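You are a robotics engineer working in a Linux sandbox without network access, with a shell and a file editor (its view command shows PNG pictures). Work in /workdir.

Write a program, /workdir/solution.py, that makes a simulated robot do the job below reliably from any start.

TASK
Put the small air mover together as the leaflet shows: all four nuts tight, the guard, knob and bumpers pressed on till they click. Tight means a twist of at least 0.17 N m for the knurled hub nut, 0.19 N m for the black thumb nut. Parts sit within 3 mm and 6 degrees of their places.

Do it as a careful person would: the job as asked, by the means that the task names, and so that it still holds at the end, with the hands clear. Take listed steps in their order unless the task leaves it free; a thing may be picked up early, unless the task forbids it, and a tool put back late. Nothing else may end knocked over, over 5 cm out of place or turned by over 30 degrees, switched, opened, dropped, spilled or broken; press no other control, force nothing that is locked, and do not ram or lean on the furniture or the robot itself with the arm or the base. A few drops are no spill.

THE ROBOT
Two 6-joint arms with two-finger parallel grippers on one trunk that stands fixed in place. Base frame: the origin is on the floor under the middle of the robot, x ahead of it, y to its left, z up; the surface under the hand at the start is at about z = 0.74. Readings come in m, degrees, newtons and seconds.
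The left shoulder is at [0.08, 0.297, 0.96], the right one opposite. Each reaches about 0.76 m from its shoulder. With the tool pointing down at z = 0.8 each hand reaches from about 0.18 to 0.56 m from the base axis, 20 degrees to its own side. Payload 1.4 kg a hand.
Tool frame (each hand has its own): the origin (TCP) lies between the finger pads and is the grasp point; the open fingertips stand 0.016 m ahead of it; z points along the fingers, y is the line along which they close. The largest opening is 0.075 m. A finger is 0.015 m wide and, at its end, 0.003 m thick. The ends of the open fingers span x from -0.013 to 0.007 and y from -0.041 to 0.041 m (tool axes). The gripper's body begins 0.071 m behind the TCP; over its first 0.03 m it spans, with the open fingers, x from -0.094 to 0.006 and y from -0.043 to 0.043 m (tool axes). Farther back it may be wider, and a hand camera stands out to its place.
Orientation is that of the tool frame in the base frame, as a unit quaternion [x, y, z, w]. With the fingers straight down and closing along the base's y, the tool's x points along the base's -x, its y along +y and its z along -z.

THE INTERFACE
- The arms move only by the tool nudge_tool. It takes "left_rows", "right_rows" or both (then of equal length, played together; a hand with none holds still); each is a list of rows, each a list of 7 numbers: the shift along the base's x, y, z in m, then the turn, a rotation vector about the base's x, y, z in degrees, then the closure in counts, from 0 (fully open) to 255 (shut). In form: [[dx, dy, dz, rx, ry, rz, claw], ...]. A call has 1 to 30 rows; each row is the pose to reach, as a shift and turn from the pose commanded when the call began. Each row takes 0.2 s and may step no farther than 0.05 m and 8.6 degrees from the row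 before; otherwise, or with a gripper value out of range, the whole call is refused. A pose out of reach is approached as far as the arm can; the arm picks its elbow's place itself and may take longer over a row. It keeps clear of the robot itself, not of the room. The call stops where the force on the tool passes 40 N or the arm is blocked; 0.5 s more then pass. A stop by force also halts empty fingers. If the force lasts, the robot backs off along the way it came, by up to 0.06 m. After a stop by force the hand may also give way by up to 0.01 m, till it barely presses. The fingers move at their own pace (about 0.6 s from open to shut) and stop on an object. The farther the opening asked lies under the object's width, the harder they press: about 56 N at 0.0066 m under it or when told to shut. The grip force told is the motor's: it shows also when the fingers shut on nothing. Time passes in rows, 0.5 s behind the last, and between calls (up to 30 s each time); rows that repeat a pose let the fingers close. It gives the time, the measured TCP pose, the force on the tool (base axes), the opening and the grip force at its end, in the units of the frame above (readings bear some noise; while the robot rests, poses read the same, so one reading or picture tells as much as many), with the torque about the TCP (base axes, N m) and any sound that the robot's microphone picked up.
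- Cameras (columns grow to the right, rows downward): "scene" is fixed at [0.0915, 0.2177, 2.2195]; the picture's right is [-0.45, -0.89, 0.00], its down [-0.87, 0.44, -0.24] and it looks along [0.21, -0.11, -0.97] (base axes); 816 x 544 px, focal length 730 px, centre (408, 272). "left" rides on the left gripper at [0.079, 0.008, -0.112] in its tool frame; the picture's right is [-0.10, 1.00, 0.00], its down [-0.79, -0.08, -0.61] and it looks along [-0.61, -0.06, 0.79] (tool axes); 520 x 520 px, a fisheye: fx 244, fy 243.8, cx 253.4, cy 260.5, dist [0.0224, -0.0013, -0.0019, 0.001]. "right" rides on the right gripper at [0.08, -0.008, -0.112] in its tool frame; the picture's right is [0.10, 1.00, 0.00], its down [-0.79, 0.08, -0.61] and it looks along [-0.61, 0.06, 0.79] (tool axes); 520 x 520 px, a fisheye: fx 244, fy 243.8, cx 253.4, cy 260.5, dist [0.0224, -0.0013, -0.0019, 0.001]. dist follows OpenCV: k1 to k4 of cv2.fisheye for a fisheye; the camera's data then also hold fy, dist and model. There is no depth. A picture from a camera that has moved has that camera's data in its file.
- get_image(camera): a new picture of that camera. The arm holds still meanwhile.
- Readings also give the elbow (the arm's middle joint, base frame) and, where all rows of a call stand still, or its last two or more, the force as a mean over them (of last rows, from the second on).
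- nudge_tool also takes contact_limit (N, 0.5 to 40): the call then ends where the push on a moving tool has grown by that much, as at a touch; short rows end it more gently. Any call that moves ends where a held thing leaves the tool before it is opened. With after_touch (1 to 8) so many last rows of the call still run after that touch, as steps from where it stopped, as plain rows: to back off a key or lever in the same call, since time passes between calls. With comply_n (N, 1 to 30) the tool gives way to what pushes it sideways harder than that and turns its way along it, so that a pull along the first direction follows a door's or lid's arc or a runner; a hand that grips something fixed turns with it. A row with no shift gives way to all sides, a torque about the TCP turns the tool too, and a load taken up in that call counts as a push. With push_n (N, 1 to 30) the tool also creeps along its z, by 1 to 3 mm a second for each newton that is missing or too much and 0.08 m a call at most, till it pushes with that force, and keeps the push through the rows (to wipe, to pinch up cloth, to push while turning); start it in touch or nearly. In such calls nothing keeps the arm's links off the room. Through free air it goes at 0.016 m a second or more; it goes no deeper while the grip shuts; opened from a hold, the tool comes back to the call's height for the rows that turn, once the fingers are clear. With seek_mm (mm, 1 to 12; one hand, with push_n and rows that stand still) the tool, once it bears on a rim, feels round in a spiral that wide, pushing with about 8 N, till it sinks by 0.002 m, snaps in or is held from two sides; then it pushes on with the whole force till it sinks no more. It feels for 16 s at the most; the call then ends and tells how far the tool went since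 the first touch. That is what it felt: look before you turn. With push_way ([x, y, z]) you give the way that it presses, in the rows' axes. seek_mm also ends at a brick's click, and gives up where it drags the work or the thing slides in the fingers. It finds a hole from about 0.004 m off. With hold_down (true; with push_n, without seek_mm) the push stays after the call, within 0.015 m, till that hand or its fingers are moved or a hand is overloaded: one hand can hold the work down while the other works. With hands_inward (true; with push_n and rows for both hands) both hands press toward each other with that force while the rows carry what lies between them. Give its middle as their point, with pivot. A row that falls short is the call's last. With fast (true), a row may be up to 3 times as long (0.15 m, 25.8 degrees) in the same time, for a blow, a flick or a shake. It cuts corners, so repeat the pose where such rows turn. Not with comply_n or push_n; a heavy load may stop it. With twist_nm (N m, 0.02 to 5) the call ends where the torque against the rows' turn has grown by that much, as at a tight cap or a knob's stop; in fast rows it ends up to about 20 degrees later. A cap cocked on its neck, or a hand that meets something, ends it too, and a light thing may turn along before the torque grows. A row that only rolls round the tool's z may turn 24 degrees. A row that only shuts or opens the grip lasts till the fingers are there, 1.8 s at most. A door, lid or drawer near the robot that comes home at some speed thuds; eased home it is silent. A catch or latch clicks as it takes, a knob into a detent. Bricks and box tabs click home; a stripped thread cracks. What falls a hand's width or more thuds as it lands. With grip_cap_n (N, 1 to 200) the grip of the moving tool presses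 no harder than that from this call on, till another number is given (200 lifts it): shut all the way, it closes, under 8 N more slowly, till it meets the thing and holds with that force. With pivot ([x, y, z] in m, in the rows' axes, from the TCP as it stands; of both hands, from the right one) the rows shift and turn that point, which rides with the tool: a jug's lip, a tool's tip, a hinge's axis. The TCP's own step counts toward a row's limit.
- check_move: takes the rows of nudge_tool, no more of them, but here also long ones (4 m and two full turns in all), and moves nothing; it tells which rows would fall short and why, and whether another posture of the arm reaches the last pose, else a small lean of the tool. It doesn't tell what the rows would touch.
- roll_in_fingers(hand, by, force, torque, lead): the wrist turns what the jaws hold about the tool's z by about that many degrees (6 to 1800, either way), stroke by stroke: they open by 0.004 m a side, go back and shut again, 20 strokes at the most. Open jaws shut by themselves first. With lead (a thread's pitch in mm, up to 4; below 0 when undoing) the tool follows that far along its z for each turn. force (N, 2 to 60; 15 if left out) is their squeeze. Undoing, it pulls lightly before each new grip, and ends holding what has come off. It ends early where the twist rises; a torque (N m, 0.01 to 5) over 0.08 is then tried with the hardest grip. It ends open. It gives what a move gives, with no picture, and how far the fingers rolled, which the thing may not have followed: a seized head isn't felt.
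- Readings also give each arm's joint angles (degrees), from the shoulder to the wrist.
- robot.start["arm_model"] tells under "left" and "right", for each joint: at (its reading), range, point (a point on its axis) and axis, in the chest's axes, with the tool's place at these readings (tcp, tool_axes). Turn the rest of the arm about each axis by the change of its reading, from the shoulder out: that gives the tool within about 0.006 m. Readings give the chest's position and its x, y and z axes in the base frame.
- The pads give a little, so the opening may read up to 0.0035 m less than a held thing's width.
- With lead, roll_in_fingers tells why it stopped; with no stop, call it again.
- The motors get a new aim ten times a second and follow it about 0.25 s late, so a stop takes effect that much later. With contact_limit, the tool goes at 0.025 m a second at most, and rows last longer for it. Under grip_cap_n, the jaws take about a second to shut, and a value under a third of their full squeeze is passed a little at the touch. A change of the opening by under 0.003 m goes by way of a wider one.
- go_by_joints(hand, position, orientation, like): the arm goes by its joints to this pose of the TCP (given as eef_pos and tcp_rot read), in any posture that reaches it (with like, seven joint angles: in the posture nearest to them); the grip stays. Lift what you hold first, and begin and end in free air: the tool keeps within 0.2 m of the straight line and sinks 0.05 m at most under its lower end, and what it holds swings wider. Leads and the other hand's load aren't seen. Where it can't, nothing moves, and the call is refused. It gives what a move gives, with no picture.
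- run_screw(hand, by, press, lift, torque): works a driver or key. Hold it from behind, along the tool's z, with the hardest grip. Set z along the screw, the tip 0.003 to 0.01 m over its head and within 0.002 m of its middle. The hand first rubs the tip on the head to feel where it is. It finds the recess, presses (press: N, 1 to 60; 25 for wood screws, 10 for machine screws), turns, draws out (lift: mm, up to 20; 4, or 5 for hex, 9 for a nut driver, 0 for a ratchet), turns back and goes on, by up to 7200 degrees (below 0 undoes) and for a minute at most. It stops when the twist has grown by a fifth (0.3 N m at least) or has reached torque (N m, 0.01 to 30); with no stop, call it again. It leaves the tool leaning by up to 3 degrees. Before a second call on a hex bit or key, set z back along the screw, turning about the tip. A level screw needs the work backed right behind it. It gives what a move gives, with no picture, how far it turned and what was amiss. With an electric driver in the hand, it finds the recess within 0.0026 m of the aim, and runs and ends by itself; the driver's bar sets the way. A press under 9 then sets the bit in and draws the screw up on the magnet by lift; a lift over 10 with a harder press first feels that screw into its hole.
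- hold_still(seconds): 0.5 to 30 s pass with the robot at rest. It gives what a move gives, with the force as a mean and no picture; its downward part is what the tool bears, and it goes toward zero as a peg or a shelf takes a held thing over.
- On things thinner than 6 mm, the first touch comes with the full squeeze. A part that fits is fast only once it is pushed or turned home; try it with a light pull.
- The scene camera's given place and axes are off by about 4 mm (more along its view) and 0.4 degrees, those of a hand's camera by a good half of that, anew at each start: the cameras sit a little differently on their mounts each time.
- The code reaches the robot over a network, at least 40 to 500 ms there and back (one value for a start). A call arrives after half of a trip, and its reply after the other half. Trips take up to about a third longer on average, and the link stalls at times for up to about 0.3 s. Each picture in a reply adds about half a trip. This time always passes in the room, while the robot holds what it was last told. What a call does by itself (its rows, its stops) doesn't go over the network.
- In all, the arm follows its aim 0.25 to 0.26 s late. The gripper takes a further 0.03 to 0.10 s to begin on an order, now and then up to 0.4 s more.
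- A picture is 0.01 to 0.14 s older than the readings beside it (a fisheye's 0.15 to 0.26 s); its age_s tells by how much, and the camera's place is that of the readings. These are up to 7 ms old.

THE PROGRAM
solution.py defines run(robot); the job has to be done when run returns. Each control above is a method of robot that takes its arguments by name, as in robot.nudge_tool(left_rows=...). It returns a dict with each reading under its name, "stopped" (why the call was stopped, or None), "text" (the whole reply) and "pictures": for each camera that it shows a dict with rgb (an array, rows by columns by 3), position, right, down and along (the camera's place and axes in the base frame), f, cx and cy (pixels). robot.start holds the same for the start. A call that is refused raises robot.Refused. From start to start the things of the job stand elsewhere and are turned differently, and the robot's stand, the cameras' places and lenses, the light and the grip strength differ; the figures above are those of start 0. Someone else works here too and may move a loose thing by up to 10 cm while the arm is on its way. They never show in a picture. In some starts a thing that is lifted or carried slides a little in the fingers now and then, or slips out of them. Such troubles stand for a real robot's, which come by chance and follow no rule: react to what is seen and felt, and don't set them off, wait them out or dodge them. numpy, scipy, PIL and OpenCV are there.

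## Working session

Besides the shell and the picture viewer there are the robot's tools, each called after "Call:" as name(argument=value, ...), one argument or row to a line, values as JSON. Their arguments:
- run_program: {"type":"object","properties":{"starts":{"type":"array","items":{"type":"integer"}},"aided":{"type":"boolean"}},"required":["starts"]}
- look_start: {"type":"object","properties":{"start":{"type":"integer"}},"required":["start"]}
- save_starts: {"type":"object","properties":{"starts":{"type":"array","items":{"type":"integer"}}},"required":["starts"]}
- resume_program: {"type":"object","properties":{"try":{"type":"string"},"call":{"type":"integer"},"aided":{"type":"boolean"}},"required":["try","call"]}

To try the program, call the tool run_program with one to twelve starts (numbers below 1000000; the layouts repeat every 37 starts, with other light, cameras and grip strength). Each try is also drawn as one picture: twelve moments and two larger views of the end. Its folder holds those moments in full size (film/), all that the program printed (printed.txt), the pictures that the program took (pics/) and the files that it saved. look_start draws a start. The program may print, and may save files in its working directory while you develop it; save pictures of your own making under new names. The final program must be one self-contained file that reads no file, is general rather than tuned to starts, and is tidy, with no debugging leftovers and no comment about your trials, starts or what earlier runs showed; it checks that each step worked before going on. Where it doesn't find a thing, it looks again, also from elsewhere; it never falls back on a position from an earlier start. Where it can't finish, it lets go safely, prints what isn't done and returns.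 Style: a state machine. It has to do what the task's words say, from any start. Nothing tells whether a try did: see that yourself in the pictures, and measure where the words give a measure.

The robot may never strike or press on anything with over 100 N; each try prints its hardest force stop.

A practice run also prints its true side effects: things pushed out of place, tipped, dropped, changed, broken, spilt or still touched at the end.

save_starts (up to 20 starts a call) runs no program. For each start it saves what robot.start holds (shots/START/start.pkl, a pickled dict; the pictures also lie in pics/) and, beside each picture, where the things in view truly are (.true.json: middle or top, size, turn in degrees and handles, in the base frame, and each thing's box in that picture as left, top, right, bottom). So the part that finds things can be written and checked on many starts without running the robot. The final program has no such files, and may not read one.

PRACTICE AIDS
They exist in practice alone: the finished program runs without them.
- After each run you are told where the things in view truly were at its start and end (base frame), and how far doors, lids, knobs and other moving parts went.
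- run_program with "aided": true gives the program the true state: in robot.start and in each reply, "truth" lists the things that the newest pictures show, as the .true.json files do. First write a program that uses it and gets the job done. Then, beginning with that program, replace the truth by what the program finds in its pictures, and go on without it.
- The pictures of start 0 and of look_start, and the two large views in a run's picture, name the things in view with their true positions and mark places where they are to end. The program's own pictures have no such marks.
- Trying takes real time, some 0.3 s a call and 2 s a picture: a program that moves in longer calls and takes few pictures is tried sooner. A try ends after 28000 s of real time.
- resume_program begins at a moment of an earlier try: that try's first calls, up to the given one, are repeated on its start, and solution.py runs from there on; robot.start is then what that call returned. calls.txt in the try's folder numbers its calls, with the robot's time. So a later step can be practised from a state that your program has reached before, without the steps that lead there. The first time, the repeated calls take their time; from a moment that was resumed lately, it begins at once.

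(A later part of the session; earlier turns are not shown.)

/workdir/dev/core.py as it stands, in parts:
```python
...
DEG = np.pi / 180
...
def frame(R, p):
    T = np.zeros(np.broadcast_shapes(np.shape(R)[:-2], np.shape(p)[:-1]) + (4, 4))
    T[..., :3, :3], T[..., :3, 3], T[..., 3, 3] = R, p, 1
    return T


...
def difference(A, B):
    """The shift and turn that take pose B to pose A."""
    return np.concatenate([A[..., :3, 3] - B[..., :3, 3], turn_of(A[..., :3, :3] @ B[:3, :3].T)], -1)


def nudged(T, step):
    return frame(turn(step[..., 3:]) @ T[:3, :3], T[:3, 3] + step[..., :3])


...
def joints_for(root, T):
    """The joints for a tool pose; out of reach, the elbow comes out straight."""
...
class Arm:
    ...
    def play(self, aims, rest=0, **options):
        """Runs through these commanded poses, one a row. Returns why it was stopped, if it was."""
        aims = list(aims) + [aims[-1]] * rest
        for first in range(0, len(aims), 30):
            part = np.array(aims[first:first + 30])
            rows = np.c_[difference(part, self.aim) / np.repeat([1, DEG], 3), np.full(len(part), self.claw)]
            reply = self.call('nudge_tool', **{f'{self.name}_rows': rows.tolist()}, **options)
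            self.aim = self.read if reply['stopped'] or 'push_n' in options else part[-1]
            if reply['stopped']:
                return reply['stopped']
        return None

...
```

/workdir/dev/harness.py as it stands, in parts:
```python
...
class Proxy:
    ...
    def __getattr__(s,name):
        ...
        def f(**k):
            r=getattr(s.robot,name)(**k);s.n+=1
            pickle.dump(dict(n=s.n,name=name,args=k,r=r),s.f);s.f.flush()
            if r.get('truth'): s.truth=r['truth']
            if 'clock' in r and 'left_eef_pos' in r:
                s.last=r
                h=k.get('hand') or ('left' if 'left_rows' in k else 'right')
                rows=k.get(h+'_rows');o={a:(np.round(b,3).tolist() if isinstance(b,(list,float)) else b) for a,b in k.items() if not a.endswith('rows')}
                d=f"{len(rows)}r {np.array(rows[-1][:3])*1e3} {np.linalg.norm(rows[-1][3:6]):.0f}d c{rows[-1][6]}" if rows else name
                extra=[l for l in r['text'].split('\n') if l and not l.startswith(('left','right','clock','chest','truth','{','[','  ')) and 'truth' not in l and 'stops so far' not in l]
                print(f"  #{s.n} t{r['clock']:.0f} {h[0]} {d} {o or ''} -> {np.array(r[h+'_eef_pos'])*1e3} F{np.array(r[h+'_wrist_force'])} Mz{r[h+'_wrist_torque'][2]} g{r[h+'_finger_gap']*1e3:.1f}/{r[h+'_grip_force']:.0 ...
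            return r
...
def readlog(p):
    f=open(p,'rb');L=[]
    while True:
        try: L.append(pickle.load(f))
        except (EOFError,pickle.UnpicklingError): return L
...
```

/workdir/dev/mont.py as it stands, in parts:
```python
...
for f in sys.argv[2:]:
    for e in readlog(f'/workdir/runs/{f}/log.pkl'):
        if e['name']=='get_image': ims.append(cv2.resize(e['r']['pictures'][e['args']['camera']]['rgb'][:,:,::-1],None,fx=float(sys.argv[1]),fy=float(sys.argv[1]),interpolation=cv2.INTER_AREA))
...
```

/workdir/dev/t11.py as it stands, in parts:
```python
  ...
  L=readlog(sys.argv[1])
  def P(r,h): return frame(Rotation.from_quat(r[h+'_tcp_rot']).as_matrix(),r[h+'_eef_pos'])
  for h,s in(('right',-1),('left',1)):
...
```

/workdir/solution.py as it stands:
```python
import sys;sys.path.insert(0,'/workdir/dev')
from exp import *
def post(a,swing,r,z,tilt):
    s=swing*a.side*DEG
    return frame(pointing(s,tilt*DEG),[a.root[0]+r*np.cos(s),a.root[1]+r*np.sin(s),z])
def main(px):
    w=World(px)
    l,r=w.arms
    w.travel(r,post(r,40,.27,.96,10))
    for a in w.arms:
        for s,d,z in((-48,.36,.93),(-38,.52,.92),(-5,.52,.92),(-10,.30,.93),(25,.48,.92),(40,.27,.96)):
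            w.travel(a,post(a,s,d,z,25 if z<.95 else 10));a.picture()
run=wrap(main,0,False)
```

View /workdir/v/a.png

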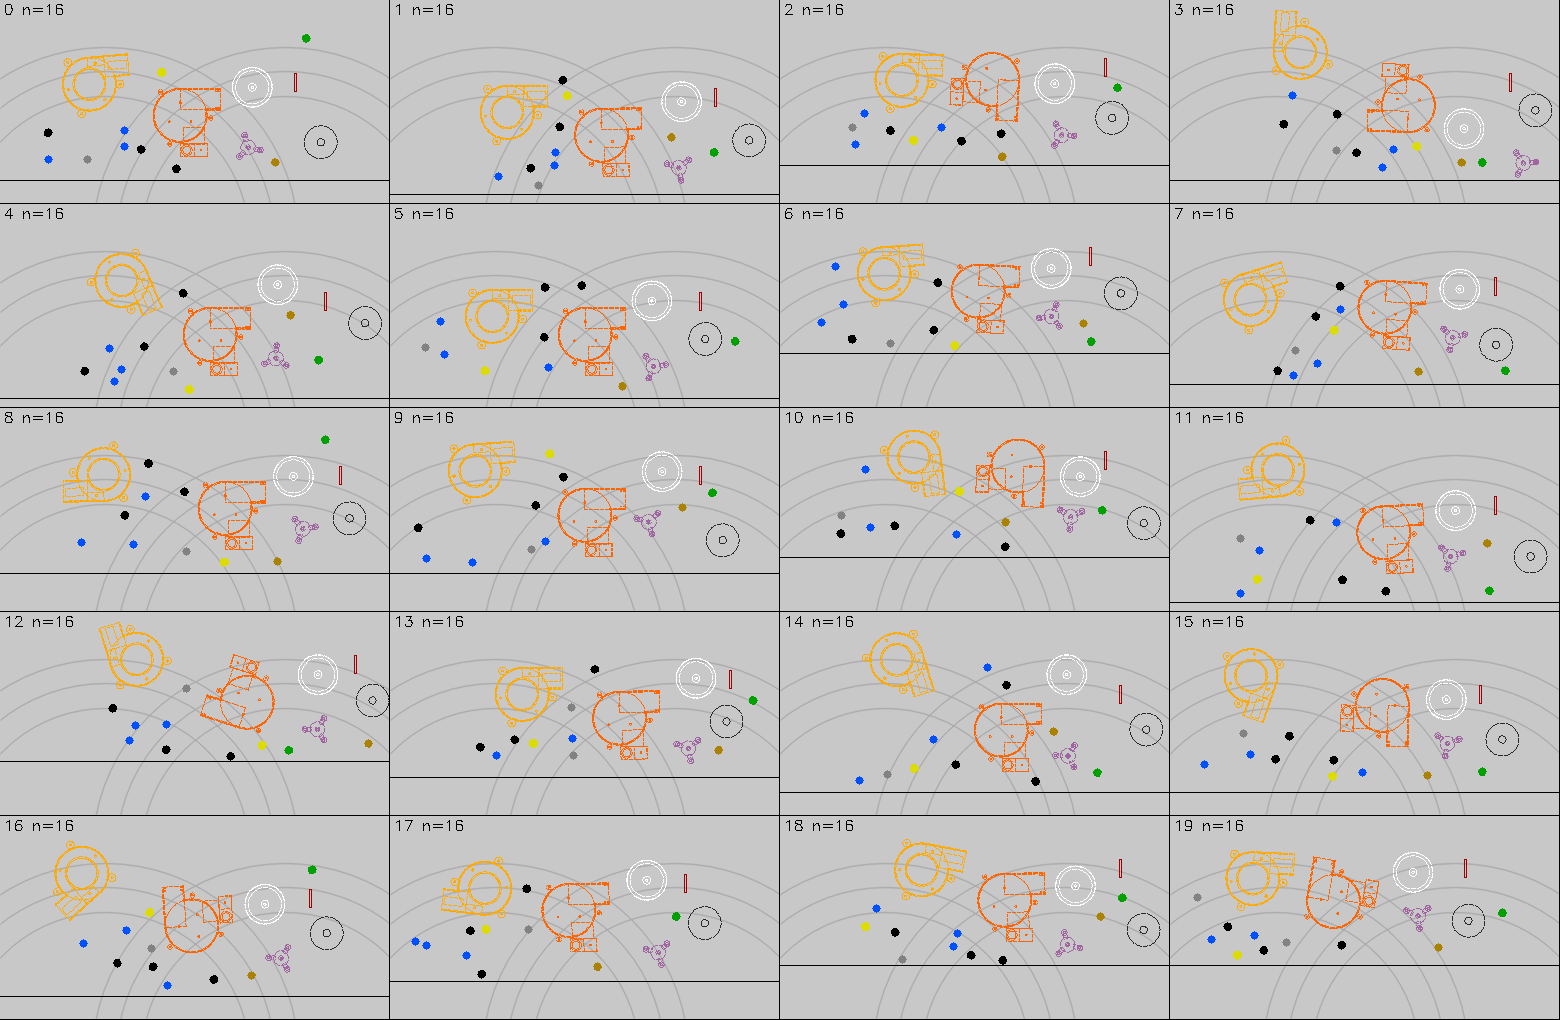

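```bash
cd /workdir/runs; cat 013_start1/solution.py | head -80; grep -n "fast" 010_start1/out.txt 011_start1/out.txt 012_start1/out.txt | head -3; grep -n -A14 "twist_nm" 011_start1/out.txt | cut -c1-170 | sed -n '20,44p'
```

```text
import sys;sys.path.insert(0,'/workdir/dev')
from exp import *
def loose(w,part):
    M=lever(part.local[:3,3]-PAD);w.belief.loosen(part,M@spread([1,.3,1],[3,4,2])@M.T)
def stroke_plan(w,a,part,seat,tilts):
    H=np.arange(-180,180,5)*DEG;best=None
    for t in tilts:
        ok=np.isfinite(grip_costs(w,a,part,seat,GRIPS[part.kind][0],H,t,.01))
        ok&=joint_room(a.joints(grip_pose(seat,GRIPS[part.kind][0],H,t)))>5*DEG
        lab,n=ndimage.label(ok)
        if n:
            i=np.flatnonzero(lab==1+np.bincount(lab)[1:].argmax());r=H[i[-1]]-H[i[0]]-1.5*t
            if best is None or r>best[0]: best=r,t,H[i[-1]],H[i[0]]
    return best[1:]
def screw(w,a,part,seat,tilt,h0,h1,z,px):
    g=GRIPS[part.kind][0]
    def rows(p,q,step):
        n=int(np.ceil(abs(q-p)/step));H=p+(q-p)*np.arange(1,n+1)/n
        return list(a.reading_for(grip_pose(shifted(seat(),z*UP),g,H,tilt)))
    def heading():
        y=a.pose[:3,1];return np.arctan2(-y[0],y[1])
    total=0
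    for k in range(45):
        a.open_to(.036);a.play([a.aim]);a.play(rows(heading(),h0,20*DEG),1,fast=True)
        if k%4==0: w.belief.loosen(part,spread([.1,.1,2],[.1,.1,1]));w.look(a);where(a,part,seat);show_truth(px,['nut']);print('total',total/DEG,'z',z)
        a.open_to(0);a.play([a.aim],grip_cap_n=15)
        r=a.play(rows(h0,h1,(20 if tilt<15*DEG else 15)*DEG),1,fast=True,twist_nm=.15);d=h0-heading();total+=d;z=max(0,z-d/6.283*.001)
        if r: break
    print('total',total/DEG)
    a.open_to(.036);a.play([a.aim],grip_cap_n=200);a.play(rows(heading(),h0-20*DEG,20*DEG),1,fast=True);a.grip(0)
    for tw in(.25,.15):
        r=a.play(rows(heading(),heading()-60*DEG,3*DEG),1,twist_nm=tw);print('heading',heading()/DEG,(h0-20*DEG)/DEG,a.told('wrist_torque'))
    a.grip(.036);a.shift(.04*UP,rest=1);a.relax();w.look(a);show_truth(px,['nut'])
def main(px):
    w=load(px,'/workdir/runs/012_start1/snap/0280.pkl')
    GRIPS['upper']=[Grip(polar(68.5,a),33,43,18,a) for a in(150,160,170)]
    part=get(w,'upper');seat=seat_of(w,O,42)
    plan=plan_transfer(w,part,seat(),.06);a=plan.arm
    pick(w,part,plan)
    a.shift(.025*UP,.01,rest=1);loose(w,part);w.look(a,None,Belief.WIDE);where(a,part,seat)
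    w.travel(a,shifted(tool_for(a,seat()),.055*UP));loose(w,part);w.look(a,None,Belief.WIDE);where(a,part,seat)
    a.move(shifted(tool_for(a,seat()),.035*UP),speed=.008,rest=2);loose(w,part);w.look(a);where(a,part,seat)
    a.move(shifted(tool_for(a,seat()),.024*UP),speed=.008,rest=2);loose(w,part);w.look(a);where(a,part,seat)
    down(a,seat,0);press(a,seat,most=8,n=3);loose(w,part);w.look(a);where(a,part,seat)
    release(w,a,plan,seat,.05);snap(px,w,'upper')
    for xy,tilts in((POSTS[1],TILTS),(POSTS[2],TILTS[4:5]),(POSTS[0],TILTS[2:3])):
        seat=seat_of(w,xy,89)
        part=min([b for b in w.things if b.kind=='nut' and b.parent is None],key=lambda b:b.place[0])
        plan=plan_transfer(w,part,seat(),.04);a=plan.arm
        pick(w,part,plan);hover(w,plan,seat,.020);down(a,seat,.008);press(a,seat,most=7,n=3)
        z=part.place[2]-seat()[2,3];release(w,a,plan,seat,.02)
        z=part.place[2]-seat()[2,3]
        tilt,h0,h1=stroke_plan(w,a,part,seat(),tilts);print('stroke',tilt/DEG,h0/DEG,h1/DEG)
        G=grip_pose(shifted(seat(),z*UP),GRIPS['nut'][0],h0,tilt)
        w.travel(a,shifted(G,.025*UP));w.look(a);G=grip_pose(shifted(seat(),z*UP),GRIPS['nut'][0],h0,tilt);a.move(G,speed=.008)
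        screw(w,a,part,seat,tilt,h0,h1,z,px);snap(px,w,'nut')
    for kind,xy,z,h in(('bumper',PEGS[1],89,.014),('guard',O,92,.018)):
        seat=seat_of(w,xy,z);part=get(w,kind)
        plan=plan_transfer(w,part,seat(),.04);a=plan.arm
        pick(w,part,plan);hover(w,plan,seat,h);down(a,seat,.004)
        for k in range(10):
            if 'snap' in a.reply['text'] or a.told('wrist_force')[2]>28: break
            a.shift(-.003*UP,.004,1);where(a,part,seat)
        a.play([a.read],1)
        release(w,a,plan,seat);snap(px,w,kind)
run=wrap(main,280)
010_start1/out.txt:22:  #146 t297 r 9r [-1.94  1.01 -3.04] 160d c139.0 {'fast': True} -> [403.4 -52.1 837.3] F[ 5.4  4.4 -0.8] Mz-0.01 g33.9/0  
010_start1/out.txt:28:  #151 t306 r 9r [-1.99  1.15 -4.09] 160d c139.0 {'fast': True} -> [404.  -51.8 836.3] F[ 5.6  3.6 -1.1] Mz-0.04 g33.9/0  
010_start1/out.txt:34:  #156 t316 r 9r [-1.99  1.15 -3.09] 160d c139.0 {'fast': True} -> [404.2 -52.  836.1] F[ 4.4  3.1 -0.8] Mz-0.05 g34.2/0  
23-  #200 t404 r 1r [0. 0. 0.] 0d c255.0 {'grip_cap_n': 15} -> [406.2 -49.1 831. ] F[-3.7 -4.7  0.5] Mz-0.08 g22.8/15  
24:  #201 t407 r 10r [ 1.97 -1.3   3.2 ] 160d c255.0 {'twist_nm': 0.15, 'fast': True} -> [407.  -48.8 832.9] F[ 4.1  3.6 -0.3] Mz0.07 g22.9/16  
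25-   M [ 0.07 -0.16  0.07] heading -98.06295325296591
26-  #202 t408 r 1r [0. 0. 0.] 0d c139.0  -> [406.6 -48.9 833. ] F[ 1.7  0.4 -2.2] Mz0.04 g34.2/0  
27-  #203 t411 r 11r [-1.97  1.31 -3.9 ] 160d c139.0 {'fast': True} -> [404.8 -52.1 830.2] F[ 3.   4.5 -0.4] Mz-0.05 g34.2/0  
28-  #204 t412 r 1r [0. 0. 0.] 0d c255.0 {'grip_cap_n': 15} -> [406.  -49.3 830. ] F[5.  5.3 0.4] Mz0.03 g23.9/13  
29:  #205 t416 r 10r [ 1.97 -1.3   3.2 ] 160d c255.0 {'twist_nm': 0.15, 'fast': True} -> [407.8 -49.1 833. ] F[ 3.3  2.1 -2.4] Mz0.16 g22.9/13  
30-   M [ 0.08 -0.06  0.16] heading -99.30227656607826
31-  #206 t417 r 1r [0. 0. 0.] 0d c139.0  -> [407.  -49.2 833.2] F[ 4.8  2.  -1.2] Mz0.02 g33.9/0  
32-  #207 t420 r 11r [-1.97  1.31 -3.9 ] 160d c139.0 {'fast': True} -> [404.2 -51.7 829.2] F[ 4.2  3.  -0.5] Mz0.0 g33.9/0  
33-  #208 t422 r 1r [0. 0. 0.] 0d c255.0 {'grip_cap_n': 15} -> [406.3 -49.  830. ] F[ 0.4 -0.1 -0.4] Mz-0.1 g23.6/15  
34:  #209 t423 r 10r [ 1.97 -1.3   3.2 ] 160d c255.0 {'twist_nm': 0.15, 'fast': True} -> [406.1 -48.  830.9] F[4.2 4.1 2.4] Mz-0.08 g22.9/17 STOP stopped in row 4 (right 
35-   M [-0.04 -0.09 -0.08] heading 52.43113777765792
36-  #210 t424 r 1r [0. 0. 0.] 0d c139.0  -> [406.6 -48.1 830.7] F[-0.1 -0.3  0.8] Mz-0.05 g33.7/0  
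37-  TRUTH lower [408.89 -54.28 740.  ] yaw -89 ; motor [ 0.72 -0.2  21.  ] yaw-1 tilt0 ; impeller [ 0.72  0.1  49.  ] yaw19 tilt0 ; hub nut [ 0.72  0.1  72.  ] yaw-104 t
38-== snap 211 snug
39-  #212 t425 r 2r [-1.37 -1.39  0.72] 8d c139.0  -> [402.8 -51.2 829.2] F[ 3.   2.2 -1.4] Mz-0.05 g33.7/0  
40-  #213 t427 r 1r [0. 0. 0.] 0d c255.0 {'grip_cap_n': 15} -> [405.3 -49.5 829.6] F[ 0.9  0.2 -0.1] Mz-0.01 g22.1/14  
41-  #214 t428 r 4r [ 0.05 -0.03  0.04] 4d c255.0  -> [405.6 -50.3 829.8] F[-5.7 -4.8  0.3] Mz0.24 g22.0/15  
42-   cap 15 M 0.24 lag 4.143695370482213
43-  #215 t430 r 4r [ 0.05 -0.03  0.05] 4d c255.0  -> [405.9 -49.8 830. ] F[-2.7 -3.5 -0.4] Mz0.27 g22.2/17  
44-   cap 15 M 0.27 lag 4.176680863335077
45-  #216 t431 r 4r [ 0.05 -0.03  0.05] 4d c255.0  -> [406.1 -50.4 830.3] F[-4.9 -4.6 -0.6] Mz0.21 g22.7/19  
46-   cap 15 M 0.21 lag 3.960253184326003
47-  #217 t433 r 4r [ 0.05 -0.04  0.06] 4d c255.0  -> [406.3 -50.1 830.5] F[-2.  -1.7 -0.8] Mz0.21 g22.9/17  
```

```bash
cd /workdir/dev; cat > t12.py <<'E'
from harness import *
from core import *
# aim - read in joint space, over free-air calls
rows=[]
for f in ['014_start%d'%s for s in range(12)]+['013_start1']:
    L=readlog(f'/workdir/runs/{f}/log.pkl');st=L[0]['r']
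    P=lambda r,h:frame(Rotation.from_quat(r[h+'_tcp_rot']).as_matrix(),r[h+'_eef_pos'])
    aim={h:P(st,h) for h in('left','right')};out=[]
    for e in L[1:]:
        if e['name']!='nudge_tool':continue
        h='left' if 'left_rows' in e['args'] else 'right';row=np.array(e['args'][h+'_rows'][-1])
        aim[h]=nudged(aim[h],row[:6]*np.repeat([1,DEG],3))
        if e['r']['stopped'] or 'push_n' in e['args']: aim[h]=P(e['r'],h);continue
        root=np.array([.06,.3 if h=='left' else -.3,.96])
        out.append(np.r_[difference(P(e['r'],h),aim[h])[:3]*1e3,(joints_for(root,P(e['r'],h))-joints_for(root,aim[h]))/DEG])
    out=np.array(out[:60]);print(f,np.median(out,0),np.percentile(np.abs(out),90,axis=0))
E
python t12.py
```

```text
014_start0 [-0.69  0.53  0.36  0.06 -0.22  0.18 -0.06 -0.02  0.19] [2.86 2.72 2.85 0.38 0.56 0.88 0.95 0.46 0.48]
014_start1 [ 0.28  0.42 -0.58 -0.02 -0.    0.12  0.    0.23  0.26] [2.79 1.75 1.88 0.18 0.36 0.54 0.6  0.47 0.46]
014_start2 [ 1.29 -0.16  0.26  0.   -0.21  0.09 -0.53  0.01  0.21] [2.17 1.96 2.35 0.11 0.4  0.63 0.88 0.35 0.5 ]
014_start3 [ 0.28  0.73 -0.1   0.07 -0.05  0.07 -0.25 -0.06 -0.26] [1.66 2.51 2.11 0.3  0.36 0.29 0.68 0.47 0.58]
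014_start4 [ 0.59 -0.38  0.84 -0.05 -0.2  -0.03 -0.3   0.09  0.34] [2.27 2.19 2.47 0.27 0.45 0.37 0.77 0.46 0.67]
014_start5 [ 0.3  -0.07  0.9  -0.06 -0.18  0.18 -0.22 -0.1   0.1 ] [2.06 2.46 2.57 0.19 0.54 0.53 0.74 0.44 0.4 ]
014_start6 [-0.4   0.25  0.16  0.04 -0.11  0.14 -0.04 -0.08  0.07] [3.6  3.19 2.02 0.24 0.58 0.72 0.91 0.32 0.44]
014_start7 [-0.46  0.05 -0.08  0.03 -0.05  0.06 -0.37  0.1  -0.06] [2.   2.4  2.16 0.24 0.55 0.63 0.98 0.35 0.54]
014_start8 [ 0.78 -0.16 -0.1  -0.04 -0.01  0.22 -0.33  0.26 -0.17] [2.02 2.72 2.43 0.29 0.33 0.54 0.8  0.43 0.7 ]
014_start9 [-0.2   0.38  0.51 -0.09  0.06 -0.08  0.15 -0.04  0.03] [3.48 2.78 2.11 0.36 0.54 1.58 0.9  0.36 0.44]
014_start10 [-0.19 -0.27 -0.3  -0.   -0.06 -0.03 -0.22 -0.07  0.11] [2.33 2.23 2.43 0.19 0.4  0.43 0.71 0.43 0.66]
014_start11 [ 0.7  -0.37 -0.14  0.01  0.16 -0.25  0.15 -0.11  0.04] [2.34 1.54 3.54 0.25 0.58 1.16 0.65 0.42 0.6 ]
013_start1 [ 0.23  0.64  4.69  0.07 -0.51  0.14  0.17 -0.26 -0.04] [3.34 2.84 5.64 0.15 0.79 0.72 1.13 0.8  1.21]
```

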